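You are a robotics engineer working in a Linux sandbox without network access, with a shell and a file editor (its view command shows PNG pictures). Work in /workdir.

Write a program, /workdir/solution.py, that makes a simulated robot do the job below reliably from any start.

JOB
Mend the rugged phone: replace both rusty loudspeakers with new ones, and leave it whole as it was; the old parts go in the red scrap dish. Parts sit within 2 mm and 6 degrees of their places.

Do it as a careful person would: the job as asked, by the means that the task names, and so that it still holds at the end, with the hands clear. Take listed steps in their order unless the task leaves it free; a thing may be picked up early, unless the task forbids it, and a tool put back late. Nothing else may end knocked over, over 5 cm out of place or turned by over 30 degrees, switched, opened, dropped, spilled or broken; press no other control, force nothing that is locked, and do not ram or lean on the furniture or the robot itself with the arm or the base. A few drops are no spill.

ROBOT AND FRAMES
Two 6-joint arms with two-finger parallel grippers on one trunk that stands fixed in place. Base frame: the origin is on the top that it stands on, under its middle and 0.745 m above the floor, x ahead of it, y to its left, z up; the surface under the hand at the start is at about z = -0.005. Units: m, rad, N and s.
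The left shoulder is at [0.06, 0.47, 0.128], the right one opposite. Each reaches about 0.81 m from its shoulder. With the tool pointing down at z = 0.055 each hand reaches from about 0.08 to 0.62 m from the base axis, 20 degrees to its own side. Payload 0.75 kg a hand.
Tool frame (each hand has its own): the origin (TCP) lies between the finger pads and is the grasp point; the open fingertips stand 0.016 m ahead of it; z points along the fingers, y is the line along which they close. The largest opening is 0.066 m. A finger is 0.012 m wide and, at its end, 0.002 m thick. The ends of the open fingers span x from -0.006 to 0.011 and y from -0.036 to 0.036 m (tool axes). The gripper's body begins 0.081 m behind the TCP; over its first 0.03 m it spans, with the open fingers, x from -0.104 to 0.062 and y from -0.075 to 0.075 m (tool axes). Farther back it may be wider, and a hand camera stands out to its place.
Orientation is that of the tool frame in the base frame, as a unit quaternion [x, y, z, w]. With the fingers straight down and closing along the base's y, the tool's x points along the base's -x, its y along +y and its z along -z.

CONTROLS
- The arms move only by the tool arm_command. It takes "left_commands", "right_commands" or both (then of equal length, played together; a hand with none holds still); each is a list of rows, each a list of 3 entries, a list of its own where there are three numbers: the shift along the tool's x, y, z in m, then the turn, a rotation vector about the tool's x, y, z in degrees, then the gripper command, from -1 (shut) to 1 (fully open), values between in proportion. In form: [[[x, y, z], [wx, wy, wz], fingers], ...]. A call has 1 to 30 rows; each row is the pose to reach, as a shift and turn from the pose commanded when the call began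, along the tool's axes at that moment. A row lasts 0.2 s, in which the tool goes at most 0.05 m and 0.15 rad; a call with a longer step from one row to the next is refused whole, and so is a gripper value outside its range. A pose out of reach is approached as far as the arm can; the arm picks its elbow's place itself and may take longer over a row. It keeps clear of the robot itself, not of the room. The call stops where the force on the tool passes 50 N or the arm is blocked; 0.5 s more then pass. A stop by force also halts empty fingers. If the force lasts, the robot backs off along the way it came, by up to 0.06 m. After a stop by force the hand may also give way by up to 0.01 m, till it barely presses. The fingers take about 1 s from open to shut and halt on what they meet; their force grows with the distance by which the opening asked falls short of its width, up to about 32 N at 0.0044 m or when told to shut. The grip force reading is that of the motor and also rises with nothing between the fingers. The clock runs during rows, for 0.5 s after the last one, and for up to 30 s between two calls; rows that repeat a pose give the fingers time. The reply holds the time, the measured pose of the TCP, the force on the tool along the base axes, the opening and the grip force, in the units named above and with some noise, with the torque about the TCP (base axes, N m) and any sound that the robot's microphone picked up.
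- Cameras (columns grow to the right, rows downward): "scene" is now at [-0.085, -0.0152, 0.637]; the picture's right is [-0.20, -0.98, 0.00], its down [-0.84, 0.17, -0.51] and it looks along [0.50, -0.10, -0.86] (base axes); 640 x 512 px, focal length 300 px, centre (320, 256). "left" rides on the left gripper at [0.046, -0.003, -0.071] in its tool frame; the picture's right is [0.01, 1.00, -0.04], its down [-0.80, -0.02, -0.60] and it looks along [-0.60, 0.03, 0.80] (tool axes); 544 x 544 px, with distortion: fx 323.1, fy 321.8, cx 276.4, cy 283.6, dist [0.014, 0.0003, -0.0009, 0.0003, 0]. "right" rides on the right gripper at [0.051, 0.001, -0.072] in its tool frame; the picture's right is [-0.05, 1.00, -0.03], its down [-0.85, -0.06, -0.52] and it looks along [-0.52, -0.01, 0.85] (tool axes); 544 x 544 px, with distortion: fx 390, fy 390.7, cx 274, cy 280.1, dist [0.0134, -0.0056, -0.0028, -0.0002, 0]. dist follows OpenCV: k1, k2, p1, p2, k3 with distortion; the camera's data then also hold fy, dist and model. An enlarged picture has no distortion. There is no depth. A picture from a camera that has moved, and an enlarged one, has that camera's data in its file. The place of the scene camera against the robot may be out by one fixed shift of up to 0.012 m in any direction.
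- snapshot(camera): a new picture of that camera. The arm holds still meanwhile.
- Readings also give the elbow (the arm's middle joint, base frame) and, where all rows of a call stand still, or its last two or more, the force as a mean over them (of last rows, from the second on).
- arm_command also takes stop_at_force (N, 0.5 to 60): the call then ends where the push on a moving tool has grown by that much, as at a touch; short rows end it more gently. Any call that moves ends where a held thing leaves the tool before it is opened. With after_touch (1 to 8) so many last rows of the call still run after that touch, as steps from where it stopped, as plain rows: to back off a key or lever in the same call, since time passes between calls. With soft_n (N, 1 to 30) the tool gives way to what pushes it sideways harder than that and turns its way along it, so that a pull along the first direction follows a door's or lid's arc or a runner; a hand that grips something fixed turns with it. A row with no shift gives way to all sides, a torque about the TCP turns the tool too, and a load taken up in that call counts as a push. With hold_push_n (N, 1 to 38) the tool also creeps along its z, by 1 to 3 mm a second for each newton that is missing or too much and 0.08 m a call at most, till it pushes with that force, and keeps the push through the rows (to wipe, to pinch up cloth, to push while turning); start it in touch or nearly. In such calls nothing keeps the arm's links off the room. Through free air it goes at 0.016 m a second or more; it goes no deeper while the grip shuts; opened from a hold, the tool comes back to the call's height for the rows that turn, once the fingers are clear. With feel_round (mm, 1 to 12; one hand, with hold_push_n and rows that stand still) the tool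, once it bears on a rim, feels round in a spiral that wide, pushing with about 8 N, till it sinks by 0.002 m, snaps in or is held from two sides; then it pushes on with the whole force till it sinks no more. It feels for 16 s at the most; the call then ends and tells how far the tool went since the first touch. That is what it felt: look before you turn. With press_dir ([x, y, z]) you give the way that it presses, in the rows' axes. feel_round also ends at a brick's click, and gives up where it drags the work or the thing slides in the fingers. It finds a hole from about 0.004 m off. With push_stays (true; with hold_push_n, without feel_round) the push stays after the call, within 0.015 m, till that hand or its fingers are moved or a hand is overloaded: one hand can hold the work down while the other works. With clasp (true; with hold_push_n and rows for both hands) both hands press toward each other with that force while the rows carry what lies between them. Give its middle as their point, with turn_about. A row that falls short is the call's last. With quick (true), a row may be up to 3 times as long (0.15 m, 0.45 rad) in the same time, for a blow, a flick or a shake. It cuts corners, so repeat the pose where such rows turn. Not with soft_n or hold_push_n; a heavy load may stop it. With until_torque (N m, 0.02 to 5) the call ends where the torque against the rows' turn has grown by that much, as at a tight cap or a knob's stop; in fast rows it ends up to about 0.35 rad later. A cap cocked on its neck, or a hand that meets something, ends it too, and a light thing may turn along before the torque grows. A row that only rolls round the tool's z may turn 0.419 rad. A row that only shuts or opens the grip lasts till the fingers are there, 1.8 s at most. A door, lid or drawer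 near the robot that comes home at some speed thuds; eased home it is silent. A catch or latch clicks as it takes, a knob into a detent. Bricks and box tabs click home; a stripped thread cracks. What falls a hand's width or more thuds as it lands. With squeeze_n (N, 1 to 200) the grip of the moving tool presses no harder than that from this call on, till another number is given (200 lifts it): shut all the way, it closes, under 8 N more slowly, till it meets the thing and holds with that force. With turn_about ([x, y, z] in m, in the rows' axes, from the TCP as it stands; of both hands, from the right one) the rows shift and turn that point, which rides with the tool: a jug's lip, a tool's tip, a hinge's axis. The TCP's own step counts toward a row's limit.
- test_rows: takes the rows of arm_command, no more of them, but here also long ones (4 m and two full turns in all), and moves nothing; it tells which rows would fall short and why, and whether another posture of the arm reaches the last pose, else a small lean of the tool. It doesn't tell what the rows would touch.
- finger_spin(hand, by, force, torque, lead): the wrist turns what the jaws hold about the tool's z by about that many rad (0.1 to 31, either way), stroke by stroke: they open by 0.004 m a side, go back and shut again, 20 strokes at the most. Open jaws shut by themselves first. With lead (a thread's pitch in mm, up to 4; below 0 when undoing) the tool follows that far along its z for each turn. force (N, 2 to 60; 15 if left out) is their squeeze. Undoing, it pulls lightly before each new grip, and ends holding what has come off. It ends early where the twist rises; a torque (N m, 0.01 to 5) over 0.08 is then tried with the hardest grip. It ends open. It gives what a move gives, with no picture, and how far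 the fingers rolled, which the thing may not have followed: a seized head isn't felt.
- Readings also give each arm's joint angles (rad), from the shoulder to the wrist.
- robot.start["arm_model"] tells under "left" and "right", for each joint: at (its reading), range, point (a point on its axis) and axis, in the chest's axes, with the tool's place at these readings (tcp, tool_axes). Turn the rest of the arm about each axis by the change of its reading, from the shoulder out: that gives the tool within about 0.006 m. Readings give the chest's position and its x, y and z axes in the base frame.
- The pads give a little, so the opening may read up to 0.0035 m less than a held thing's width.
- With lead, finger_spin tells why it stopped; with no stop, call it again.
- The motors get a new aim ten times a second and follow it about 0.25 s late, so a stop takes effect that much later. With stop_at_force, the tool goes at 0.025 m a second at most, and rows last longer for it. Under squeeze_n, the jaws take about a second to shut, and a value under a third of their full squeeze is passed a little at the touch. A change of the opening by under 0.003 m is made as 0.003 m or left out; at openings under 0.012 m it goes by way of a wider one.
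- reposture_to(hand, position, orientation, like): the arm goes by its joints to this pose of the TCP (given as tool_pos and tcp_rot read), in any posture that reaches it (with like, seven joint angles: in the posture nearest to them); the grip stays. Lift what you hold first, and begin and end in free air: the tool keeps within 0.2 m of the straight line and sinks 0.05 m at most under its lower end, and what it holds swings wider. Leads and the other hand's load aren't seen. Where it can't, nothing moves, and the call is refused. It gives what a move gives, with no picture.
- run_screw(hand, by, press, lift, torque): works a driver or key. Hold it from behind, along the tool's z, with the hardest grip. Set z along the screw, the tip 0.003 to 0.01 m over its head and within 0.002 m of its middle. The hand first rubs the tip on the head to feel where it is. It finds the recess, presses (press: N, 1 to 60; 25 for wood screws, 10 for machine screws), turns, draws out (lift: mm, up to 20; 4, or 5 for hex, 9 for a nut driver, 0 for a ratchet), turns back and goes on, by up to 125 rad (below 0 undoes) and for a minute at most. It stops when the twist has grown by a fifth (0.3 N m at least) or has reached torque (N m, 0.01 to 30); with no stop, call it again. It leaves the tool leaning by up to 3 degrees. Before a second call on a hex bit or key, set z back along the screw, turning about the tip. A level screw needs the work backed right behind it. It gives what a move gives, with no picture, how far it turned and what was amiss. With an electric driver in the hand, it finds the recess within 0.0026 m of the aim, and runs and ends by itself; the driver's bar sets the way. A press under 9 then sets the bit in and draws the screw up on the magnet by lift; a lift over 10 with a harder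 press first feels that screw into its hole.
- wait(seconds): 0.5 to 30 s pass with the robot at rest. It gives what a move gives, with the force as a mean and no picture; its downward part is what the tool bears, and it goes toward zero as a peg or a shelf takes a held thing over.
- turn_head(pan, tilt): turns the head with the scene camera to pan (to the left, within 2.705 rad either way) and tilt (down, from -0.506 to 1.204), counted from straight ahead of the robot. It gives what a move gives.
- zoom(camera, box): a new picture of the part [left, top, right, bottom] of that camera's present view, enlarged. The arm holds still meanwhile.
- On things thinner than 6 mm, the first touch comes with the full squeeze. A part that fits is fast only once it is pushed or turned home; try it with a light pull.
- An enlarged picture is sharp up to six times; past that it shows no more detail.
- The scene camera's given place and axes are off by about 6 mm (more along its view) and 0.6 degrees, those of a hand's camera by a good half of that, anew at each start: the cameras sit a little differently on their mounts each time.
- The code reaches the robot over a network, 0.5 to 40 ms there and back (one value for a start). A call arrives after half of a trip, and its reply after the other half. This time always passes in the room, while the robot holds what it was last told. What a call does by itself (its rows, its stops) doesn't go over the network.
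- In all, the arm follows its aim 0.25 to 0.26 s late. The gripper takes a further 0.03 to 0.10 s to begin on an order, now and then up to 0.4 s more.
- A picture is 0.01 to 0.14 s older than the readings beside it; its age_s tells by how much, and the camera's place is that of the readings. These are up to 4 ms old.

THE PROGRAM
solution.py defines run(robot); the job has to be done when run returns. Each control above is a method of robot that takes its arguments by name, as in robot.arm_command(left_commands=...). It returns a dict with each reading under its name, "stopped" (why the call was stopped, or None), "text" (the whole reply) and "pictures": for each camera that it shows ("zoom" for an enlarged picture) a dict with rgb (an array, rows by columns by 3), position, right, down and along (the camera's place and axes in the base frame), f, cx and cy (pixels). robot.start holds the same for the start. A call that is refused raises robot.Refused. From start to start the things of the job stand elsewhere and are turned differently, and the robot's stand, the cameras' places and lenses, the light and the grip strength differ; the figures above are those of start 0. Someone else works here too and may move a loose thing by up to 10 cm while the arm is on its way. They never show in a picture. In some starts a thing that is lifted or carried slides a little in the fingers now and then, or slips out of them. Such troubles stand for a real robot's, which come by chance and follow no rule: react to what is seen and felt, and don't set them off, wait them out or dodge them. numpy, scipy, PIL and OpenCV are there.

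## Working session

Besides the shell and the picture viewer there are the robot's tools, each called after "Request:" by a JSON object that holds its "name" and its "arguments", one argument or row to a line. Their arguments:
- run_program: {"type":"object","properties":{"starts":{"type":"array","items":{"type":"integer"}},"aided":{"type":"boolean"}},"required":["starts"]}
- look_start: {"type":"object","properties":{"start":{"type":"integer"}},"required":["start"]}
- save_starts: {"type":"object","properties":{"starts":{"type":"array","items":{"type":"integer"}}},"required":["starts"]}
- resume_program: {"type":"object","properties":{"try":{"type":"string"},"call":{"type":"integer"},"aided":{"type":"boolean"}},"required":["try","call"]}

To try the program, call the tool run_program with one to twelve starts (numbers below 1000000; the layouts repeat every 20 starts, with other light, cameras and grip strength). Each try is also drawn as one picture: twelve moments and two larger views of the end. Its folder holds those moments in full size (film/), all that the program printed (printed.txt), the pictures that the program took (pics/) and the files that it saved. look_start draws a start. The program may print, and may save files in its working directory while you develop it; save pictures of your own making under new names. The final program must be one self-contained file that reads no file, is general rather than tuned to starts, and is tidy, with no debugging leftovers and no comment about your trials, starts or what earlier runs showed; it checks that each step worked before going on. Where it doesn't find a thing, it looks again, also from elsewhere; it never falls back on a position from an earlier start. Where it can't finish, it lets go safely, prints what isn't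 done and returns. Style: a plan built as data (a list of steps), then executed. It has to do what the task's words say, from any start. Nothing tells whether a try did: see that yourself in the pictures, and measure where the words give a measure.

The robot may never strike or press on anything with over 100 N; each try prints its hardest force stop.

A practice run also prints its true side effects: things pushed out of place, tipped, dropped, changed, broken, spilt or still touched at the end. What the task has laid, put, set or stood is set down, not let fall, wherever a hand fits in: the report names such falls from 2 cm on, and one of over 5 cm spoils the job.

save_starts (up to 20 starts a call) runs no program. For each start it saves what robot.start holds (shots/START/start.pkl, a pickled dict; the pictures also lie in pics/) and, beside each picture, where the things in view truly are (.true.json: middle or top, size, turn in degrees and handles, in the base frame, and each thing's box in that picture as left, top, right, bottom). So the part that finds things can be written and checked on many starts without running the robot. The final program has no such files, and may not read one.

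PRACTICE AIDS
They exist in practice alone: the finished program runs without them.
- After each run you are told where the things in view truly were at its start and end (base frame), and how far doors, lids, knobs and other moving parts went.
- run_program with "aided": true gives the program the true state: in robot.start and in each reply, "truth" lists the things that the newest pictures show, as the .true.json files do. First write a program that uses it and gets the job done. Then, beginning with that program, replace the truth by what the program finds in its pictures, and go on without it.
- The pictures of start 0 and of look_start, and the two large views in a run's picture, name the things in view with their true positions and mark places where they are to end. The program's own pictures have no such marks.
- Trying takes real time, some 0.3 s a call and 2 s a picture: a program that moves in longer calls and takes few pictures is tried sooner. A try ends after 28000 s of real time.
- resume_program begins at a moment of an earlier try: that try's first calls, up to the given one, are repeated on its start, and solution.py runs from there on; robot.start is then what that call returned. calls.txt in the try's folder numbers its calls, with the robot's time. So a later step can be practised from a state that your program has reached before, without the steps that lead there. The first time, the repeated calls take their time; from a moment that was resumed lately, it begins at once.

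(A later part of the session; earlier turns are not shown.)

```bash
cd /workdir && cat src/a_head.py src/b_vision.py src/c_shapes.py src/d_things.py src/f_scene.py
```

```text
"""Replace both rusty loudspeakers of the rugged phone.

The scene camera finds the things; the hand cameras then measure each thing
against the fingertips, because the arms' own readings are off by millimetres.
A part that no single arm can carry all the way is laid down where the other
arm can take it.  Poses are 4x4 matrices in metres; the shapes, and places on
them, are given in millimetres at nominal size, and their angles in degrees.
"""
from collections import namedtuple
from itertools import product

import cv2
import numpy as np
from scipy.spatial.transform import Rotation


class Setback(Exception):
    """Something was not as expected; the step may be tried again."""


# ------------------------------------------------------------------ geometry

MM = 1e-3
UP = np.array([0.0, 0.0, 1.0])


def pose(rotation=np.eye(3), position=(0, 0, 0)):
    matrix = np.eye(4)
    matrix[:3, :3], matrix[:3, 3] = rotation, position
    return matrix


def inverse(T):
    return pose(T[:3, :3].T, -T[:3, :3].T @ T[:3, 3])


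def apply(T, points):
    return np.asarray(points, float) @ T[:3, :3].T + T[:3, 3]


def turn(vector):
    return cv2.Rodrigues(np.asarray(vector, float))[0]


def turn_vector(rotation):
    return Rotation.from_matrix(rotation).as_rotvec()


def nudge(x=0, y=0, z=0, about_x=0, about_y=0, about_z=0):
    """The pose for a shift in millimetres and a rotation vector in degrees."""
    return pose(turn(np.radians([about_x, about_y, about_z])), np.array([x, y, z]) * MM)


def difference(A, B):
    """The nudge that leads from pose A to pose B."""
    D = inverse(A) @ B
    return np.r_[D[:3, 3] / MM, np.degrees(turn_vector(D[:3, :3]))]


def raised(T, millimetres):
    return nudge(z=millimetres) @ T


def levelled(T):
    return pose(turn(UP * np.arctan2(T[1, 0], T[0, 0])), T[:3, 3])


def distance(A, B):
    """The level distance between two poses."""
    return np.linalg.norm(A[:2, 3] - B[:2, 3])


def stance(heading=0, lean=0, roll=0):
    """Fingers down, closing across the heading, the wrist leaning back from it."""
    return nudge(about_z=heading) @ nudge(about_y=180 - lean) @ nudge(about_z=roll)


# -------------------------------------------------------------------- vision
# An edge is a row of a point, its tangent, its outward direction and a key:
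# the mix of red, green and blue that is greater inside the edge than outside.

DARK, LIGHT = (-1, -1, -1), (1, 1, 1)
RED, GREEN, BLUE, YELLOW = (2, -1, -1), (-1, 2, 0), (-1, 0, 1), (1, 1, -2)
WARM, BROWN, NOT_RED = (1, 0, -1), (0, 1, -1), (-1, 0, 0)
WIDE, NARROW = (14, 10, 7, 5, 3, 2, 2), (5, 4, 3, 2, 2)  # pixels searched in the rounds of a fit


def straight(start, end, outward, key, count):
    """Edges spread along a straight line, short of its ends."""
    start, along = np.array(start, float), np.subtract(end, start)
    points = start + (np.arange(count)[:, None] + 0.8) / (count + 0.6) * along
    return np.c_[points, np.tile(np.r_[along / np.linalg.norm(along), outward, key], (count, 1))]


class View:
    """A picture with its camera; poses given to it are in the camera's frame."""

    def __init__(self, picture):
        self.image = cv2.GaussianBlur(np.asarray(picture["rgb"], np.float32), (0, 0), 0.7)
        axes = np.column_stack([picture["right"], picture["down"], picture["along"]])
        self.pose = pose(turn(turn_vector(axes)), picture["position"])
        self.focal = np.array([picture["f"], picture.get("fy", picture["f"])])
        self.centre = np.array([picture["cx"], picture["cy"]]) - 0.5
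        self.distortion = picture.get("dist", np.zeros(5))
        self.clear = np.zeros(self.image.shape[:2], np.uint8)
        self.clear[4:-4, 4:-4] = 1

    def project(self, points):
        depth = np.maximum(points[..., 2], MM)
        x, y = points[..., 0] / depth, points[..., 1] / depth
        k1, k2, p1, p2, k3 = self.distortion
        r2 = np.minimum(x * x + y * y, 2.5)
        gain = 1 + r2 * (k1 + r2 * (k2 + r2 * k3))
        bent = [x * gain + 2 * p1 * x * y + p2 * (r2 + 2 * x * x),
                y * gain + 2 * p2 * x * y + p1 * (r2 + 2 * y * y)]
        return np.stack(bent, -1) * self.focal + self.centre

    def sample(self, pixels):
        return cv2.remap(self.image, pixels.astype(np.float32), None, cv2.INTER_LINEAR,
                         borderMode=cv2.BORDER_REPLICATE)

    def shows(self, pixels):
        index = np.clip(pixels + 0.5, 0, np.array(self.clear.shape[::-1]) - 1).astype(int)
        return self.clear[index[..., 1], index[..., 0]] > 0

    def hide(self, corners):
        """Leave out what a convex body covers; its corners are in the base frame."""
        pixels = self.project(apply(inverse(self.pose), corners))
        hull = cv2.convexHull(np.round(pixels).astype(np.int32))
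        cv2.fillConvexPoly(self.clear, hull, 0)
        cv2.polylines(self.clear, [hull], True, 0, 7)

    def plan(self, T, half, cell):
        """The plane z = 0 of T as seen from above, and where the picture shows it."""
        x, y = np.meshgrid(*(np.arange(-n, n + 1) * cell for n in half))
        pixels = self.project(apply(T, np.stack([x, y, 0 * x], -1)))
        return self.sample(pixels), self.shows(pixels)

    def trace(self, T, edges, reach):
        """For each edge: its pixel, its normal, how far off it is found, and its contrast."""
        pixels, ahead, outside = (self.project(apply(T, edges[:, :3] + 1e-4 * step))
                                  for step in (0, edges[:, 3:6], edges[:, 6:9]))
        along = (ahead - pixels) / (np.linalg.norm(ahead - pixels, axis=1)[:, None] + 1e-12)
        normal = along[:, ::-1] * [1, -1]
        normal *= np.where((normal * (outside - pixels)).sum(1) < 0, -1, 1)[:, None]
        steps = np.arange(-reach - 2, reach + 2.1, 0.5)
        probe = pixels[:, None] + steps[:, None] * normal[:, None]
        colours = sum(self.sample(probe + side * along[:, None]) for side in (-1.2, 0, 1.2)) / 3
        keys = edges[:, 9:] / np.linalg.norm(edges[:, 9:], axis=1)[:, None]
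        profile = (colours * keys[:, None]).sum(-1)
        fall, steps = profile[:, :-4] - profile[:, 4:], steps[3:-3]
        before, middle, after = fall[:, :-2], fall[:, 1:-1], fall[:, 2:]
        peaks = np.where((middle >= before) & (middle > after), middle, 0)
        best = np.arange(len(edges)), (peaks * np.exp(-0.5 * (steps / reach) ** 2)).argmax(1)
        bend = np.minimum(before[best] - 2 * middle[best] + after[best], -1e-6)
        offset = steps[best[1]] + np.clip(0.25 * (before[best] - after[best]) / bend, -0.5, 0.5)
        return pixels, normal, offset, peaks[best] * self.shows(pixels)

    def fit(self, guess, edges_at, doubt, reaches, least=0.5):
        """Refine a pose on the edges in the picture; also give the share of them that agree.

        The doubt tells how far the guess may be off, as a nudge.  Hidden edges do not
        count against the fit as long as the least share of all edges shows.
        """
        T, trust = guess, 1 / np.square(doubt)
        for reach in reaches:
            edges = edges_at(T, reach < 3)
            pixels, normal, offset, contrast = self.trace(T, edges, reach)
            slopes = np.array([((self.project(apply(T @ nudge(*step), edges[:, :3])) - pixels)
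                                * normal).sum(1) / 0.01 for step in 0.01 * np.eye(6)]).T
            change, drift, found = np.zeros(6), difference(guess, T), contrast > 4
            for width in np.geomspace(reach, max(reach / 6, 0.4), 8):
                weighted = slopes.T * found / (1 + ((slopes @ change - offset) / width) ** 2)
                change = np.linalg.solve(weighted @ slopes + np.diag(trust),
                                         weighted @ offset - trust * drift)
            T = T @ nudge(*change)
        return T, np.mean([self.agreement(T, edges_at(T, fine), least) for fine in (False, True)])

    def agreement(self, T, edges, least):
        pixels, _, offset, contrast = self.trace(T, edges, 2)
        agree = (contrast > 4) & (np.abs(offset) < 1.2)
        return agree.sum() / max(self.shows(pixels).sum(), least * len(edges))

    def painted(self, points, colour):
        """The share of some points that have about this colour."""
        tint = np.log((self.sample(self.project(points)[None])[0] + 20) / np.add(colour, 20))
        return np.mean((np.ptp(tint, axis=1) < 0.5) & (np.abs(tint.mean(1)) < 0.55))

    def spot(self, guess, shape, scale, span, headings, count=1):
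        """Match a shape's likeness round a guess; give its poses at the best places."""
        cell, matches = shape.cell * scale * MM, []
        for heading in headings:
            T = guess @ nudge(about_z=heading)
            likeness = shape.likeness(inverse(T)[:3, 3] / (scale * MM))
            room = int(span / cell)
            half = np.array(likeness.shape[1::-1]) // 2 + room
            plan, shown = self.plan(T @ nudge(z=shape.height * scale), half, cell)
            if not shown.any():
                continue
            plan[~shown] = plan[shown].mean(0)
            mix = np.float32(shape.faces[0].key if shape.plain else np.eye(3))
            scores = cv2.matchTemplate(cv2.GaussianBlur(plan, (0, 0), 0.8) @ mix, likeness @ mix,
                                       cv2.TM_CCOEFF_NORMED)
            for _ in range(count):
                _, score, _, place = cv2.minMaxLoc(scores)
                matches.append((score, T @ nudge(*np.subtract(place, room) * cell / MM)))
                cv2.circle(scores, place, int(shape.half[0] / shape.cell), -1, -1)
        best = []
        for score, T in sorted(matches, key=lambda match: -match[0]):
            if score > 0.2 and all(np.hypot(*difference(T, other)[:2]) > shape.half[0] for other in best):
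                best.append(T)
        return best[:count]


class Face(namedtuple("Face", "x y z length width radius colour key wall chamfer near fine wraps",
                      defaults=(None, 0, 0, "foot", False, False))):
    """A level rectangle with round corners; with a wall it is the top of a block.

    near: which edge stands out on a wall that faces the camera ("foot", "crease" or None).
    fine: it repeats closely, so it only serves to sharpen a fit.
    wraps: it goes on round the corner at its +x side, and has no edge there.
    """

    def rim(self):
        """The edges all round the face, in millimetres."""
        centre, inner = np.array(self[:3], float), np.array([self.length, self.width, 0]) / 2
        inner[:2] -= self.radius
        key, edges = self.key or DARK, []
        for out in np.array([(1, 0, 0), (0, 1, 0), (-1, 0, 0), (0, -1, 0)][self.wraps:]):
            along = np.cross(UP, out)
            middle, half = centre + out * (inner + self.radius), along * inner
            count = max(1, int(np.linalg.norm(half) ** 0.7))
            edges.append(straight(middle - half, middle + half, out, key, count))
            for angle in np.radians([20, 70] if self.radius > 2 else []):
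                ray = out * np.cos(angle) + along * np.sin(angle)
                edges.append([np.r_[centre + (out + along) * inner + self.radius * ray,
                                    np.cross(UP, ray), ray, key]])
        return np.vstack(edges)

    def corners(self):
        return np.array([(self.x + i * self.length / 2, self.y + j * self.width / 2, self.z - drop)
                         for i, j, drop in product((-1, 1), (-1, 1), (0, self.wall))])

    def covers(self, points, eye):
        """Which of the points this block hides from the eye."""
        hidden = np.zeros(len(points), bool)
        for z in (self.z, self.z - self.wall / 2):
            share = (z - points[:, 2:]) / (eye[2] - points[:, 2:])
            crossing = np.abs((points + share * (eye - points))[:, :2] - (self.x, self.y))
            hidden |= ((crossing < (self.length / 2 + 0.5, self.width / 2 + 0.5)).all(1)
                       & (points[:, 2] < z - 0.5))
        return hidden


class Shape:
    """A thing as faces from the bottom up, with its origin in the middle of its foot."""

    def __init__(self, faces, size, cell, least=0.7, margin=3, plain=False):
        self.faces, self.rims = faces, [face.rim() for face in faces]
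        self.least = least  # the share of its edges that must show
        self.plain = plain  # it is known only by its outline and its colour
        self.cell, self.margin = cell, margin  # of its likeness, in millimetres and in cells
        self.half, self.height = np.array(size[:2]) / 2, size[2]
        self.block = Face(0, 0, size[2], size[0], size[1], 0, None, wall=size[2]).corners()

    def edges(self, T, scale, fine):
        """The edges that show when the thing stands at T before the camera, in metres."""
        eye, parts = inverse(T)[:3, 3] / (scale * MM), []
        for face, rim in zip(self.faces, self.rims):
            if face.key is None or (face.fine and not fine):
                continue
            profile = ((face.chamfer, 0), (0, face.chamfer), (0, face.wall))
            points = np.array([rim[:, :3] - inset * rim[:, 6:9] - drop * UP for inset, drop in profile])
            sight = np.arctan2(((points - eye) * rim[:, 6:9]).sum(-1), eye[2] - points[..., 2])
            facing = sight.argmax(0) == 2
            crease = facing & (sight[2] - sight[1] > 0.015) & (face.near == "crease")
            shown = ~facing | crease | (face.near == "foot")
            points = np.where(crease[:, None], points[:2].mean(0), points[sight.argmax(0), range(len(rim))])
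            for block in self.faces:
                if block.wall and block is not face:
                    shown &= ~block.covers(points, eye)
            keys = np.where(crease[:, None], LIGHT, face.key)
            parts.append(np.c_[points * scale * MM, rim[:, 3:9], keys][shown])
        return np.vstack(parts)

    def likeness(self, eye):
        """A small painting of the thing, as the eye sees it in the plane of its top."""
        half, fine = (self.half / self.cell - 0.5).astype(int) + self.margin, 4
        canvas = np.full((*(2 * half[::-1] + 1) * fine, 3), (100, 115, 135), np.uint8)
        for face in self.faces:
            rays = face.corners() - eye
            flat = eye[:2] + rays[:, :2] * (self.height - eye[2]) / rays[:, 2:]
            cells = ((flat / self.cell + half + 0.5) * fine).astype(np.int32)
            cv2.fillConvexPoly(canvas, cv2.convexHull(cells), face.colour)
        small = cv2.resize(canvas, None, fx=1 / fine, fy=1 / fine, interpolation=cv2.INTER_AREA)
        return cv2.GaussianBlur(small.astype(np.float32), (0, 0), 0.9)


# -------------------------------------------------------------------- shapes

BLACK, STEEL, SILVER = (45, 45, 48), (125, 125, 130), (160, 160, 165)
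ORANGE, RUST = (205, 105, 35), (130, 72, 40)
SEAT_Z, JAW_X, JAW_Z = 24.5, 71, 23  # on the phone, from the middle of its holder's foot


def speaker_faces(body, body_key, grille, grille_key, pad, pad_key, slot_key):
    slots = [Face(-3, y, 8.2, 7.5, 1, 0, BLACK, slot_key, fine=True) for y in range(-10, 11, 2)]
    pads = [Face(7.2, y, 8.05, 5.7, 7.1, 0, pad, pad_key, wraps=True) for y in (-6, 6)]
    return [Face(0, 0, 8, 19.9, 29.9, 2.5, body, body_key, 7.5, 0.25, near=None),
            Face(-3, 0, 8.2, 10, 24.1, 0, grille, grille_key)] + pads + slots


def toppled(colour, key):
    """The shapes of a loudspeaker on its back, on its side and on its end."""
    return [Shape([Face(0, 0, size[2], *size[:2], radius, colour, key, size[2], 0.5)], size, 1.3, plain=True)
            for size, radius in (((20, 30, 8), 2.5), ((8, 30, 20), 0), ((8, 20, 30), 0))]


HOLDER = [Face(0, 0, 12, 176, 84.1, 6.2, STEEL, WARM, 12.5, 1, near="crease"),
          Face(-70.7, 0, JAW_Z, 14, 39.4, 0, (45, 85, 165), BLUE, 11.3, near="crease"),
          Face(70.7, 0, JAW_Z, 14, 39.4, 0, (45, 85, 165), BLUE, 11.3, near="crease"),
          Face(83, 0, 26, 9, 16, 0, SILVER, None, 14)]
BODY = Face(0, 0, 24.8, 128, 58, 7.2, BLACK, DARK, 7.9, 0.8)
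INSIDE = [Face(0, 0, SEAT_Z, 120, 50, 3.5, (110, 110, 112)),
          Face(46.9, 0, 25.1, 22.4, 44.6, 0, (40, 90, 55), (-2, 2, -1)),
          Face(40, 2.5, 28.7, 5.9, 30.9, 0, SILVER, LIGHT),
          Face(51, -5, 28.5, 9.9, 13.9, 0, SILVER, LIGHT),
          Face(50, 13, 31, 12, 12, 0, BLACK, None, 5),
          Face(-47, 0, 32.5, 20, 30, 0, (95, 80, 70), None, 8),
          Face(21, 0, 32.5, 20, 30, 0, (95, 80, 70), None, 8),
          Face(-13, 0, 31.85, 38, 38, 2, SILVER, None, 7.5),
          Face(-13, 15, 31.85, 38.4, 3.8, 0, (220, 175, 30), YELLOW),
          Face(-13, -3, 31.85, 29.9, 21.9, 0, (65, 65, 68), DARK)]
BACK = [Face(0, 0, 12.1, 128.1, 57.9, 7.3, ORANGE, WARM, 12.4, 1.6),
        Face(50.1, 13, 12.1, 17.1, 17.1, 4.3, BLACK, NOT_RED)]
BARS = [Face(-53.2 + 4 * k, 0, 12.1, 1.8, 32.2, 0, (150, 75, 25), NOT_RED, fine=True) for k in range(6)]

PHONE = Shape(HOLDER + [BODY] + INSIDE, (176, 84, 30), 2.0, least=0.13)
COVER = Shape(BACK + BARS, (128, 57.9, 12.1), 2.5, least=0.3)
NEW = Shape(speaker_faces(BLACK, DARK, (190, 190, 195), LIGHT, (200, 160, 70), YELLOW, DARK),
            (20, 30, 8), 1.3)
RUSTY = Shape(speaker_faces(RUST, BROWN, (140, 78, 48), None, (100, 190, 150), GREEN, NOT_RED),
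              (20, 30, 8), 1.3, margin=0)
DISH = Shape([Face(0, 0, 15, 96, 96, 9.5, (165, 50, 50), RED, 15)], (96, 96, 15), 2.5, least=0.35)


class Thing:
    """What is known of one thing of the job.  Its first shape is that of it lying face up."""

    def __init__(self, name, *shapes):
        self.name, self.shapes, self.shape, self.scale = name, shapes, shapes[0], 1.0
        self.small = shapes[0].half[0] < 20
        self.pose = None  # as last measured, by whichever camera
        self.seen = None  # where the last search found it
        self.level = 0.0  # its foot over the mat, in millimetres
        self.misses = 0  # tries in a row to pick it up

    def place(self, x=0, y=0, z=0, heading=0):
        """A place on the thing, in its own frame."""
        return nudge(*np.array([x, y, z]) * self.scale, about_z=heading)

    def grip(self, heading, lean, along=None):
        """Where the fingertips hold it.  Leaning ones keep forward, clear of a seat's brackets."""
        x, z = (1.2 + lean / 12, self.shape.height / 2 + 0.8) if self.small else (-35, 4.5 + lean / 12)
        return self.place(heading=heading) @ self.place(x if along is None else along, 0, z) @ stance(0, lean)

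    def width(self, heading):
        return 2 * self.shape.half[0 if heading % 180 else 1] * self.scale * MM

    def corners(self, T, share=1.0):
        return apply(T, self.shape.block * share * self.scale * MM)

    def fit(self, view, start, reaches):
        shape, tilt = self.shape, 100 / self.shapes[0].half[0]
        T, agreement = view.fit(start, lambda T, fine: shape.edges(T, self.scale, fine),
                                (10, 10, 15, tilt, tilt, 10), reaches, shape.least)
        if -T[:3, 2] @ T[:3, 3] < 0.3 * np.linalg.norm(T[:3, 3]):  # seen edge on, any line would do
            return T, 0
        if shape.plain:
            line = np.outer(np.linspace(-0.7, 0.7, 9), (shape.half[0], 1, 0)) + shape.height * UP
            agreement *= view.painted(apply(T, line * self.scale * MM), shape.faces[0].colour)
        return T, agreement

    def measure(self, view, guess, span, headings=(-8, -4, 0, 4, 8), effort=40):
        """Its best pose in a view within span (mm) of a guess, and the share of agreeing edges.

        A poor fit is tried again from shaken starts, as the thing may lie aslant or half hidden.
        """
        guess = inverse(view.pose) @ guess
        starts = [guess]
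        for shift in (0, -0.01, 0.01):
            position = guess[:3, 3] * (1 + shift / np.linalg.norm(guess[:3, 3]))
            starts += view.spot(pose(guess[:3, :3], position), self.shape, self.scale, span * MM, headings)
        fits = [self.fit(view, start, reaches) for start in starts for reaches in (WIDE, NARROW)]
        size, dice = self.shapes[0].half[0], np.random.default_rng(0)
        for count in range(effort):
            T, agreement = max(fits, key=lambda fit: fit[1])
            if agreement > 0.95 - count / 100:
                break
            shake = dice.normal(size=6) * (size / 8, size / 8, 5, 150 / size, 150 / size, 80 / size)
            fits.append(self.fit(view, [T, guess, T, *starts][count % (len(starts) + 3)] @ nudge(*shake), WIDE))
        T, agreement = max(fits, key=lambda fit: fit[1] * (fit[0][:3, 2] @ guess[:3, 2] > 0.7))
        return view.pose @ T, agreement

    def recognise(self, view, guess, span, headings):
        """Like measure; a thing that was not face up is tried in each of its shapes."""
        centre, results = raised(guess, self.shape.height / 2), []
        for self.shape in self.shapes if self.shape.plain else [self.shape]:
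            T, agreement = self.measure(view, raised(centre, -self.shape.height / 2), span, headings)
            results.append((agreement * T[2, 2] - 0.2 * self.shape.plain, self.shape, T, agreement))
        _, self.shape, T, agreement = max(results, key=lambda result: result[0])
        return T, agreement

    def candidates(self, view, middle, radius):
        """Its likely poses, turned any way, within so many millimetres of a pose."""
        for shape in self.shapes:
            for T in view.spot(inverse(view.pose) @ middle, shape, self.scale, radius * MM,
                               range(0, 180 if shape.plain else 360, 10), 3):
                self.shape = shape
                if self.measure(view, view.pose @ T, 8, effort=10)[1] > 0.45:
                    yield view.pose @ T


# -------------------------------------------------------------- scene camera

class Scene:
    """Finds things and free room on the bench, with the arms out of the way."""

    MIDDLE = nudge(280, 70)

    def __init__(self, link):
        self.link, self.overview = link, None
        link.call("turn_head", pan=0.05, tilt=1.1)

    def refresh(self):
        self.overview = View(self.link.call("snapshot", camera="scene")["pictures"]["scene"])

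    def close_up(self, T, radius, others):
        """An enlarged view of so many millimetres round a pose, without some other things."""
        point = apply(inverse(self.overview.pose), T[:3, 3])
        size = np.array(self.overview.clear.shape[::-1])
        half = np.minimum(radius * MM * self.overview.focal[0] / point[2] * size / size[1], size / 2)
        middle = np.clip(self.overview.project(point), half, size - half)
        box = np.r_[middle - half, middle + half].tolist()
        view = View(self.link.call("zoom", camera="scene", box=box)["pictures"]["zoom"])
        for other in others:
            view.hide(other.corners(other.seen))
        return view

    def sightings(self, thing, others):
        """Close-ups with a likely pose of a thing: where it was, then ever farther off."""
        near = thing.shape.half[0] * 0.7 + 60
        areas = [(nudge(x, y), 130) for y, x in product((-110, 110, -330, 330), (170, 390))]
        if thing.pose is not None:
            yield self.close_up(thing.pose, near, others), levelled(thing.pose)
            areas.append((nudge(*thing.pose[:2, 3] / MM), 90))
            areas.sort(key=lambda area: distance(area[0], thing.pose))
        for middle, radius in areas if thing.small else [(self.MIDDLE, 450)]:
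            for guess in thing.candidates(self.close_up(middle, radius, others), middle, radius):
                yield self.close_up(guess, near, others), guess

    def ground(self, T, level):
        """Slide a pose along the line of sight to a height; also give the ratio of distances."""
        eye = self.overview.pose[:3, 3]
        ratio = (level * MM - eye[2]) / (T[2, 3] - eye[2])
        return levelled(pose(T[:3, :3], eye + ratio * (T[:3, 3] - eye))), ratio

    def room(self, things):
        """A function that tells for points how many millimetres of plain top lie round them."""
        cell, half = 2.5, np.array([110, 200])
        plan, shown = self.overview.plan(inverse(self.overview.pose) @ self.MIDDLE, half, cell * MM)
        shade = np.log(cv2.GaussianBlur(plan, (0, 0), 1) + 20)
        steps = np.linalg.norm(np.gradient(shade, axis=(0, 1)), axis=(0, 3))
        plain = (shown & (steps < 0.05) & (plan.max(2) > 0.5 * np.median(plan))).astype(np.uint8)
        cells = lambda points: np.round(apply(inverse(self.MIDDLE), points)[..., :2] / MM / cell
                                        + half).astype(np.int32)
        for thing in things:
            cv2.fillConvexPoly(plain, cv2.convexHull(cells(thing.corners(thing.seen))), 0)
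        plain[[0, -1]] = plain[:, [0, -1]] = 0
        clearance = cv2.distanceTransform(plain, cv2.DIST_L2, 5).T * cell
        return lambda points: clearance[tuple(np.clip(cells(points), 0, 2 * half).T)]
```

```bash
cd /workdir && cat build.sh dev/tail.py tr && cat lint.py && cat dev/ed.py && ls; ls runs 2>/dev/null | tail -5; df -h . | tail -1
```

```text
#!/bin/bash
cd /workdir; cat src/[a-y]_*.py > solution.py
if [ "$1" = dev ]; then cat dev/tail.py >> solution.py; echo "MAX_SETBACKS=${2:-99}" >> solution.py
 if [ -n "$3" ] && [ "$3" != - ]; then echo "RESUME=('$3',$4)" >> solution.py; fi
 if [ -n "$5" ]; then cat $5 >> solution.py; fi
fi
python3 lint.py solution.py


# ---- dev logging
import pickle, traceback, time as _time
np.set_printoptions(precision=1,suppress=True,linewidth=250)
_LOG=[]; _TR=[]; _state={'setbacks':0}
def _tr(*a): _TR.append(f'{len(_LOG)-1} '+' '.join(str(x) for x in a))
def _slim(r):
    d={k:v for k,v in r.items() if k!='pictures'}
    d['pictures']={c:{**{k:v for k,v in p.items() if k!='rgb'},'jpg':cv2.imencode('.jpg',np.ascontiguousarray(p['rgb'][...,::-1]),[1,96,cv2.IMWRITE_JPEG_SAMPLING_FACTOR,0x111111])[1]} for c,p in r['pictures'].items()}
    return d
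_call=Link.call
def _c(self,control,**kw):
    r=_call(self,control,**kw); _LOG.append((control,kw,_slim(r)))
    ex=[l for l in r['text'].split('\n') if l.startswith('heard') or 'short' in l]
    if ex or r['stopped']: _tr('!!',ex,r['stopped'] or '')
    return r
Link.call=_c
_vi=View.__init__
def _v(self,p): _vi(self,p); self.idx=len(_LOG)-1
View.__init__=_v
_MEAS=[]; _m=Thing.measure
def _mm(self,view,guess,span,*a,**kw):
    T,q=_m(self,view,guess,span,*a,**kw); sh=[k for k,v in globals().items() if v is self.shapes[0]][0]+str(self.shapes.index(self.shape) or '')
    _MEAS.append(dict(idx=view.idx,shape=sh,scale=self.scale,cam=view.pose.copy(),guess=guess.copy(),T=T.copy(),q=q,span=span,a=a,kw=kw,clear=np.packbits(view.clear)))
    _tr('    '+'mc'['effort' in kw]+'%d'%(len(_MEAS)-1),_LOG[view.idx][1].get('camera'),sh,round(q,2),difference(guess,T)); return T,q
Thing.measure=_mm
def _wrap(cls,name,post=None,pre=False):
    f=getattr(cls,name)
    def g(self,*a,**kw):
        n=len(_LOG)
        if pre: _tr('==' if pre==2 else '-',name,*[getattr(x,'side',None) or getattr(x,'name',None) or (x if np.isscalar(x) else '') for x in a])
        r=f(self,*a,**kw)
        if post: _tr('  ',name,post(self,n,r,*a))
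        return r
    setattr(cls,name,g)
def _zf(s,n,r,*a): return ' '.join(f"{l[2][s.side+'_tool_pos'][2]*1e3:.1f}/{l[2][s.side+'_ft_force'][2]:.0f}" for l in _LOG[n:])
STEPS='get_ready open_phone scrap fit_speaker close_phone'.split()
for n_ in STEPS: _wrap(Job,n_,pre=2)
for n_ in 'pick_up lay_down insert press_home pin turn_face_up'.split(): _wrap(Job,n_,pre=1)
_wrap(Arm,'lower',_zf); _wrap(Arm,'press',_zf); _wrap(Arm,'slide',_zf); _wrap(Arm,'peer',pre=1); _wrap(Job,'pull',lambda s,n,r,a,f:f'{r} '+_zf(a,n,r))
_wrap(Arm,'settle',lambda s,n,r,g,*a:f'{len(_LOG)-n} {(s.tip()-g)[:3,3]*1e3} {difference(g,s.tip())[3:]}')
_wrap(Arm,'grasp',lambda s,n,r,t,h,l,*a:f"w {s.read('width')} of {2*t.shape.half[1]*t.scale:.1f} hold {difference(s.grip,s.hold)} head {h} lean {l} q {s.joints()}")
_wrap(Arm,'calibrate',lambda s,n,r:f'{r} {s.mount[:3,3]*1e3}')
_wrap(Job,'resize',lambda s,n,r,k:round(float(k),4))
_wrap(Job,'seat_error',lambda s,n,r,t,seat:difference(s.phone.pose@seat,t.pose))
class _Abort(BaseException): pass
_si=Setback.__init__
def _s(self,*a):
    _si(self,*a); _tr('SETBACK',*a); _state['setbacks']+=1
    if _state['setbacks']>MAX_SETBACKS: _tr([f.name for f in traceback.extract_stack(limit=9) if f.name!='g']); raise _Abort()
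Setback.__init__=_s
import io
_STATES={}; RESUME=None; experiment=None
class _P(pickle.Pickler):
    def persistent_id(self,o):
        if isinstance(o,Shape) and not o.plain: return [k for k,v in globals().items() if v is o][0]
        if isinstance(o,type) and globals().get(o.__name__) is o: return o.__name__
        if o is _state.get('robot'): return 'robot'
        if isinstance(o,View): return 'none'
class _U(pickle.Unpickler):
    def persistent_load(self,k): return _state['robot'] if k=='robot' else globals().get(k)
def _keep(name):
    f=getattr(Job,name)
    def g(self,*a):
        if _state.get('skip'):
            if _state['skip'][0]!=(name,a): return True
            old=_U(io.BytesIO(_state.pop('skip')[1])).load()
            for o,n in [(old,self)]+list(zip(old.arms,self.arms))+list(zip(old.parts+[old.dish],self.parts+[self.dish])):
                for k,v in n.__dict__.items(): o.__dict__.setdefault(k,v)
            self.__dict__=old.__dict__
            if experiment: experiment(self); raise _Done()
        self.link.readings={k:v for k,v in self.link.readings.items() if k!='pictures'}
        b=io.BytesIO(); _P(b).dump(self); _STATES[len(_LOG)-1]=((name,a),b.getvalue())
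        return f(self,*a)
    setattr(Job,name,g)
for n_ in STEPS: _keep(n_)
class _Done(BaseException): pass
_run=run
def run(robot):
    _state['robot']=robot
    if RESUME:
        S=pickle.load(open(f'/workdir/runs/{RESUME[0]}/states.pkl','rb')); _state['skip']=S[RESUME[1]]
        robot.start.update({**S['start'],**robot.start}); _LOG.extend([('old',{},{'pictures':{}})]*RESUME[1])
    _STATES['start']={k:v for k,v in robot.start.items() if k!='pictures'}
    _LOG.append(('start',{},_slim(robot.start)))
    try: _run(robot)
    except _Abort: print('aborted')
    except _Done: pass
    finally:
        for n,o in (('log',_LOG),('meas',_MEAS),('states',_STATES)): pickle.dump(o,open(n+'.pkl','wb'))
        open('trace.txt','w').write('\n'.join(_TR)+'\n')
#!/bin/bash
# tr RUN START [from-pattern] : compact trace
f=$(ls -d /workdir/runs/$(printf %03d $1)_start$2)/trace.txt
sed -n "/${3:-.}/,\$p" $f | sed 's/ bias .*//; s/  */ /g; s/\[ /[/; s/-0\. /0 /g; s/0\. /0 /g' | cut -c1-${W:-170}
# reports global names that are used but never defined, and definitions never used
import sys,ast,builtins,symtable,re
src=open(sys.argv[1]).read(); top=symtable.symtable(src,'x','exec')
have={s.get_name() for s in top.get_symbols() if s.is_assigned() or s.is_imported() or s.is_namespace()}|set(dir(builtins))
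def walk(t):
    for s in t.get_symbols():
        if s.is_global() and s.is_referenced() and s.get_name() not in have: print('UNDEFINED',s.get_name(),'in',t.get_name())
    for c in t.get_children(): walk(c)
walk(top)
for n in ast.walk(ast.parse(src)):
    if isinstance(n,ast.ClassDef):
        mine={f.name for f in n.body if isinstance(f,ast.FunctionDef)}|{a.attr for a in ast.walk(n) if isinstance(a,ast.Attribute) and isinstance(a.ctx,ast.Store)}|{a.id for b in n.body if isinstance(b,(ast.Assign,ast.AnnAssign)) for a in ast.walk(b) if isinstance(a,ast.Name)}
        for a in ast.walk(n):
            if isinstance(a,ast.Attribute) and isinstance(a.value,ast.Name) and a.value.id=='self' and a.attr not in mine and not n.bases: print('NO ATTR',n.name,a.attr,a.lineno)
if len(sys.argv)>2:
    for name in set(re.findall(r'def (\w+)',src))|set(re.findall(r'^([A-Z_]+) =',src,re.M)):
        if len(re.findall(r'\b'+name+r'\b',src))<2 and name not in('run','__init__'): print('UNUSED',name)
def sub(f,a,b):
    import glob
    f=glob.glob('/workdir/src/'+f+'*')[0] if len(f)==1 else f
    s=open(f).read(); assert s.count(a)==1,(f,a,s.count(a)); open(f,'w').write(s.replace(a,b))
def span(f,a,b,new):
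    import glob
    f=glob.glob('/workdir/src/'+f+'*')[0] if len(f)==1 else f
    s=open(f).read(); assert s.count(a)==1,(f,a,s.count(a)); i=s.index(a); j=s.index(b,i+1) if b else len(s); open(f,'w').write(s[:i]+new+s[j:])
build.sh
dev
lint.py
lm.py
mont.py
mv.py
ov.py
pics
plot.py
runs
rv.py
shots
solution.py
src
start0
tmp
tr
033_start5
034_start1
034_start3
034_start4
034_start5
/dev/vda        252G  3.3G   78G   4% /
```

Request:
{"name": "run_program", "arguments": {
  "starts": [6,7,8,9,10,11,12],
  "aided": true
}}

```text
start 6: the program ran to its end; ended at 260 s after 241 calls; force stops 0; side effects: mend cover is still touched; picture: runs/035_start6/film.png
truly, at the start (base frame, m): clamped rugged phone middle [0.266, 0.159, 0.019], turned -86.0 degrees; new loudspeaker middle [0.291, -0.11, 0.014], turned -86.0 degrees; new loudspeaker middle [0.215, -0.127, 0.014], turned 172.0 degrees; phone back cover middle [0.266, 0.159, 0.034], turned -86.0 degrees; red scrap dish top [0.289, -0.197, 0.007], turned 104.0 degrees; rugged phone leaflet middle [0.514, 0.113, 0.127], turned -82.0 degrees; red scrap dish middle [0.289, -0.197, 0.011], turned 104.0 degrees; phone job board middle [0.239, 0.019, 0.004], turned -81.0 degrees
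truly, at the end (base frame, m): clamped rugged phone middle [0.264, 0.158, 0.019], turned -86.0 degrees; new loudspeaker middle [0.291, -0.11, 0.014], turned -86.0 degrees; new loudspeaker middle [0.215, -0.127, 0.014], turned 172.0 degrees; phone back cover middle [0.264, 0.158, 0.034], turned -86.0 degrees; red scrap dish top [0.289, -0.197, 0.007], turned 104.0 degrees; phone job board middle [0.239, 0.019, 0.004], turned -81.0 degrees; red scrap dish middle [0.289, -0.197, 0.011], turned 104.0 degrees; rugged phone leaflet middle [0.514, 0.113, 0.127], turned -82.0 degrees; lead box middle [0.196, -0.688, 0.007], turned 10.0 degrees; wrapped phone middle [0.362, -0.721, 0.006], turned 6.0 degrees; teal mailer left inner wall middle [0.199, -0.776, -0.002], turned to 0.0 degrees (shut 90.0, open 0.0); teal mailer left wall top middle [0.203, -0.807, -0.002], turned to 0.0 degrees (shut 90.0, open 0.0)
truly, parts that move: teal mailer left inner wall turns from 90 (shut) to 0 (open) degrees: 0 at the start, 0 to 0 on the way, 0 at the end; teal mailer left wall top turns from 90 (shut) to 0 (open) degrees: 0 at the start, 0 to 0 on the way, 0 at the end
Setback: a pose is out of reach.
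Setback: a pose is out of reach.
Setback: a pose is out of reach.
Setback: a pose is out of reach.
Setback: a pose is out of reach.
Setback: a pose is out of reach.
Setback: a pose is out of reach.
Setback: a pose is out of reach.
aborted

start 7: the program ran to its end; ended at 513 s after 496 calls; force stops 0; side effects: mend cover is still touched; picture: runs/035_start7/film.png
truly, at the start (base frame, m): clamped rugged phone middle [0.357, 0.058, 0.019], turned -98.0 degrees; new loudspeaker middle [0.342, -0.122, 0.015], turned 92.0 degrees; new loudspeaker middle [0.267, -0.126, 0.015], turned 97.0 degrees; phone back cover middle [0.357, 0.058, 0.034], turned -98.0 degrees; red scrap dish top [0.32, -0.227, 0.008], turned 178.0 degrees; red scrap dish middle [0.32, -0.227, 0.012], turned 178.0 degrees; phone job board middle [0.303, 0.017, 0.004], turned -87.0 degrees; rugged phone leaflet middle [0.563, 0.072, 0.125], turned -84.0 degrees
truly, at the end (base frame, m): clamped rugged phone middle [0.357, 0.058, 0.019], turned -98.0 degrees; rugged phone battery middle [0.359, 0.07, 0.032], turned -98.0 degrees; new loudspeaker middle [0.363, 0.103, 0.032], turned -98.0 degrees; new loudspeaker middle [0.354, 0.038, 0.032], turned 82.0 degrees; phone back cover middle [0.357, 0.059, 0.056], turned -94.0 degrees; rusty loudspeaker middle [0.304, -0.225, 0.011], turned 178.0 degrees; rusty loudspeaker middle [0.34, -0.224, 0.011], turned -2.0 degrees; red scrap dish top [0.321, -0.227, 0.008], turned 178.0 degrees; phone job board middle [0.303, 0.017, 0.004], turned -87.0 degrees; rugged phone leaflet middle [0.563, 0.072, 0.125], turned -84.0 degrees; red scrap dish middle [0.321, -0.227, 0.012], turned 178.0 degrees
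truly, parts that move: teal mailer left inner wall turns from 90 (shut) to 0 (open) degrees: 0 at the start, 0 to 0 on the way, 0 at the end; teal mailer left outer wall turns from 90 (shut) to 0 (open) degrees: -0 at the start, -0 to -0 on the way, -0 at the end
Setback: the phone is not where it was.
Setback: the phone is not where it was.
Setback: the phone is not where it was.
Setback: the phone is not where it was.
Setback: the phone is not where it was.
Setback: the phone is not where it was.
Setback: the phone is not where it was.
Setback: the phone is not where it was.
aborted

start 8: the program ran to its end; ended at 451 s after 455 calls; force stops 0; side effects: none; picture: runs/035_start8/film.png
truly, at the start (base frame, m): clamped rugged phone middle [0.273, 0.105, 0.021], turned -99.0 degrees; new loudspeaker middle [0.207, -0.123, 0.016], turned -109.0 degrees; new loudspeaker middle [0.138, -0.105, 0.016], turned -100.0 degrees; phone back cover middle [0.273, 0.105, 0.036], turned -99.0 degrees; red scrap dish top [0.176, -0.195, 0.009], turned -119.0 degrees; rugged phone leaflet middle [0.455, -0.052, 0.125], turned -99.0 degrees; red scrap dish middle [0.176, -0.195, 0.013], turned -119.0 degrees; phone job board middle [0.21, 0.014, 0.006], turned -104.0 degrees
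truly, at the end (base frame, m): clamped rugged phone middle [0.273, 0.104, 0.021], turned -99.0 degrees; phone back cover middle [0.273, 0.104, 0.036], turned -99.0 degrees; rusty loudspeaker middle [0.171, -0.207, 0.013], turned -119.0 degrees; rusty loudspeaker middle [0.187, -0.181, 0.013], turned 61.0 degrees; red scrap dish top [0.176, -0.195, 0.009], turned -119.0 degrees; red scrap dish middle [0.176, -0.195, 0.013], turned -119.0 degrees; wrapped phone middle [0.067, -0.722, 0.007], turned -13.0 degrees; lead box middle [-0.044, -0.659, 0.022], turned -56.0 degrees; rugged phone leaflet middle [0.455, -0.052, 0.125], turned -99.0 degrees; phone job board middle [0.21, 0.014, 0.006], turned -104.0 degrees
Setback: the phone is not where it was.
Setback: the cover does not sit right.
The phone is mended.

start 9: the program ran to its end; ended at 407 s after 438 calls; force stops 0; side effects: none; picture: runs/035_start9/film.png
truly, at the start (base frame, m): clamped rugged phone middle [0.257, 0.134, 0.014], turned -89.0 degrees; new loudspeaker middle [0.271, -0.061, 0.009], turned -87.0 degrees; new loudspeaker middle [0.205, -0.071, 0.009], turned -78.0 degrees; phone back cover middle [0.257, 0.134, 0.03], turned -89.0 degrees; red scrap dish top [0.31, -0.14, 0.002], turned -70.0 degrees; red scrap dish middle [0.31, -0.14, 0.006], turned -70.0 degrees; rugged phone leaflet middle [0.496, 0.068, 0.124], turned -89.0 degrees; phone job board middle [0.225, 0.06, -0.001], turned -82.0 degrees
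truly, at the end (base frame, m): clamped rugged phone middle [0.257, 0.133, 0.014], turned -89.0 degrees; rugged phone battery middle [0.257, 0.146, 0.027], turned -89.0 degrees; new loudspeaker middle [0.257, 0.112, 0.027], turned 91.0 degrees; phone back cover middle [0.257, 0.133, 0.03], turned -89.0 degrees; rusty loudspeaker middle [0.295, -0.144, 0.006], turned -160.0 degrees; rusty loudspeaker middle [0.323, -0.134, 0.006], turned 20.0 degrees; red scrap dish top [0.31, -0.14, 0.002], turned -70.0 degrees; lead box middle [0.149, -0.634, 0.002], turned -34.0 degrees; red scrap dish middle [0.31, -0.14, 0.006], turned -70.0 degrees; wrapped phone middle [0.265, -0.681, 0.001], turned 0.0 degrees; phone job board middle [0.225, 0.06, -0.001], turned -82.0 degrees; rugged phone leaflet middle [0.496, 0.068, 0.124], turned -89.0 degrees
truly, parts that move: teal mailer left inner wall turns from 90 (shut) to 0 (open) degrees: 0 at the start, 0 to 0 on the way, 0 at the end; teal mailer left back ear turns from 90 (shut) to 0 (open) degrees: 0 at the start, 0 to 0 on the way, 0 at the end; teal mailer left lid wing turns from 90 (shut) to 0 (open) degrees: 0 at the start, 0 to 0 on the way, 0 at the end; teal mailer left outer wall turns from 90 (shut) to 0 (open) degrees: -0 at the start, -0 to -0 on the way, -0 at the end
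Setback: the phone is not where it was.
The phone is mended.

start 10: the program ran to its end; ended at 496 s after 509 calls; force stops 0; side effects: mend cover is still touched; picture: runs/035_start10/film.png
truly, at the start (base frame, m): clamped rugged phone middle [0.319, 0.15, 0.021], turned -116.0 degrees; new loudspeaker middle [0.346, -0.078, 0.015], turned -85.0 degrees; new loudspeaker middle [0.272, -0.09, 0.015], turned -76.0 degrees; phone back cover middle [0.319, 0.15, 0.037], turned -116.0 degrees; red scrap dish top [0.294, -0.214, 0.008], turned 68.0 degrees; red scrap dish middle [0.294, -0.214, 0.011], turned 68.0 degrees; phone job board middle [0.292, 0.055, 0.004], turned -80.0 degrees; rugged phone leaflet middle [0.561, 0.061, 0.13], turned -86.0 degrees
truly, at the end (base frame, m): clamped rugged phone middle [0.319, 0.15, 0.021], turned -116.0 degrees; rugged phone battery middle [0.325, 0.162, 0.034], turned -116.0 degrees; new loudspeaker middle [0.341, 0.194, 0.034], turned -116.0 degrees; new loudspeaker middle [0.309, 0.13, 0.034], turned 64.0 degrees; phone back cover middle [0.329, 0.149, 0.066], turned -114.0 degrees; rusty loudspeaker middle [0.275, -0.202, 0.012], turned 158.0 degrees; rusty loudspeaker middle [0.307, -0.22, 0.012], turned -21.0 degrees; red scrap dish top [0.294, -0.214, 0.008], turned 68.0 degrees; phone job board middle [0.292, 0.055, 0.004], turned -80.0 degrees; red scrap dish middle [0.294, -0.214, 0.011], turned 68.0 degrees; rugged phone leaflet middle [0.561, 0.061, 0.13], turned -86.0 degrees; lead box middle [0.211, -0.653, 0.007], turned -173.0 degrees; wrapped phone middle [0.375, -0.694, 0.007], turned 3.0 degrees
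truly, parts that move: teal mailer left inner wall turns from 90 (shut) to 0 (open) degrees: 0 at the start, 0 to 0 on the way, 0 at the end; teal mailer left outer wall turns from 90 (shut) to 0 (open) degrees: -0 at the start, -0 to -0 on the way, -0 at the end; teal mailer left back ear turns from 90 (shut) to 0 (open) degrees: 0 at the start, 0 to 0 on the way, 0 at the end
Setback: the rusty loudspeaker is not where it was.
Setback: the rusty loudspeaker is not where it was.
Setback: the hand does not come to rest at the rusty loudspeaker.
Setback: the phone is not where it was.
Setback: the phone is not where it was.
Setback: the phone is not where it was.
Setback: the phone is not where it was.
Setback: the phone is not where it was.
aborted

start 11: the program ran to its end; ended at 485 s after 511 calls; force stops 0; side effects: none; picture: runs/035_start11/film.png
truly, at the start (base frame, m): clamped rugged phone middle [0.395, -0.007, 0.02], turned -74.0 degrees; new loudspeaker middle [0.351, -0.137, 0.015], turned -100.0 degrees; new loudspeaker middle [0.277, -0.13, 0.015], turned -91.0 degrees; phone back cover middle [0.395, -0.007, 0.036], turned -74.0 degrees; red scrap dish top [0.319, -0.207, 0.008], turned 159.0 degrees; phone job board middle [0.332, 0.006, 0.004], turned -95.0 degrees; red scrap dish middle [0.319, -0.207, 0.012], turned 159.0 degrees; rugged phone leaflet middle [0.609, -0.081, 0.129], turned -96.0 degrees
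truly, at the end (base frame, m): clamped rugged phone middle [0.395, -0.008, 0.02], turned -74.0 degrees; phone back cover middle [0.395, -0.008, 0.036], turned -74.0 degrees; rusty loudspeaker middle [0.316, -0.22, 0.012], turned -111.0 degrees; rusty loudspeaker middle [0.324, -0.192, 0.012], turned 68.0 degrees; red scrap dish top [0.319, -0.207, 0.008], turned 159.0 degrees; red scrap dish middle [0.319, -0.207, 0.012], turned 159.0 degrees; lead box middle [0.153, -0.632, 0.008], turned -10.0 degrees; wrapped phone middle [0.319, -0.723, 0.006], turned 17.0 degrees; teal mailer left inner wall middle [0.109, -0.728, -0.001], turned to 0.0 degrees (shut 90.0, open 0.0); phone job board middle [0.332, 0.006, 0.004], turned -95.0 degrees; teal mailer left outer wall middle [0.103, -0.79, -0.001], turned to -0.0 degrees (shut 90.0, open 0.0)
truly, parts that move: teal mailer left inner wall turns from 90 (shut) to 0 (open) degrees: 0 at the start, 0 to 0 on the way, 0 at the end; teal mailer left back ear turns from 90 (shut) to 0 (open) degrees: 0 at the start, 0 to 0 on the way, 0 at the end; teal mailer left outer wall turns from 90 (shut) to 0 (open) degrees: -0 at the start, -0 to -0 on the way, -0 at the end; teal mailer left lid wing turns from 90 (shut) to 0 (open) degrees: 0 at the start, 0 to 0 on the way, 0 at the end; teal mailer left wall top turns from 90 (shut) to 0 (open) degrees: 0 at the start, 0 to 0 on the way, 0 at the end
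Setback: the cover does not sit right.
The phone is mended.

start 12: the program ran to its end; ended at 519 s after 529 calls; force stops 0; side effects: mend cover is still touched; picture: runs/035_start12/film.png
truly, at the start (base frame, m): clamped rugged phone middle [0.349, 0.028, 0.014], turned -110.0 degrees; new loudspeaker middle [0.298, -0.109, 0.008], turned 174.0 degrees; new loudspeaker middle [0.242, -0.092, 0.008], turned -82.0 degrees; phone back cover middle [0.349, 0.028, 0.029], turned -110.0 degrees; red scrap dish top [0.275, -0.182, 0.001], turned 86.0 degrees; red scrap dish middle [0.275, -0.182, 0.004], turned 86.0 degrees; phone job board middle [0.291, 0.023, -0.003], turned -94.0 degrees; rugged phone leaflet middle [0.556, 0.03, 0.122], turned -98.0 degrees
truly, at the end (base frame, m): clamped rugged phone middle [0.349, 0.029, 0.014], turned -110.0 degrees; rugged phone battery middle [0.354, 0.041, 0.027], turned -110.0 degrees; new loudspeaker middle [0.366, 0.075, 0.027], turned -110.0 degrees; new loudspeaker middle [0.342, 0.008, 0.027], turned 70.0 degrees; phone back cover middle [0.347, 0.023, 0.039], turned -110.0 degrees; rusty loudspeaker middle [0.274, -0.198, 0.005], turned -94.0 degrees; rusty loudspeaker middle [0.278, -0.168, 0.005], turned 86.0 degrees; red scrap dish top [0.276, -0.182, 0.001], turned 86.0 degrees; phone job board middle [0.291, 0.024, -0.003], turned -94.0 degrees; red scrap dish middle [0.276, -0.182, 0.004], turned 86.0 degrees; rugged phone leaflet middle [0.556, 0.03, 0.122], turned -98.0 degrees
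Setback: the new loudspeaker does not sit right.
Setback: the phone is not where it was.
Setback: the phone is not where it was.
Setback: the phone is not where it was.
Setback: the phone is not where it was.
Setback: the phone is not where it was.
Setback: the phone is not where it was.
Setback: the phone is not where it was.
aborted
```

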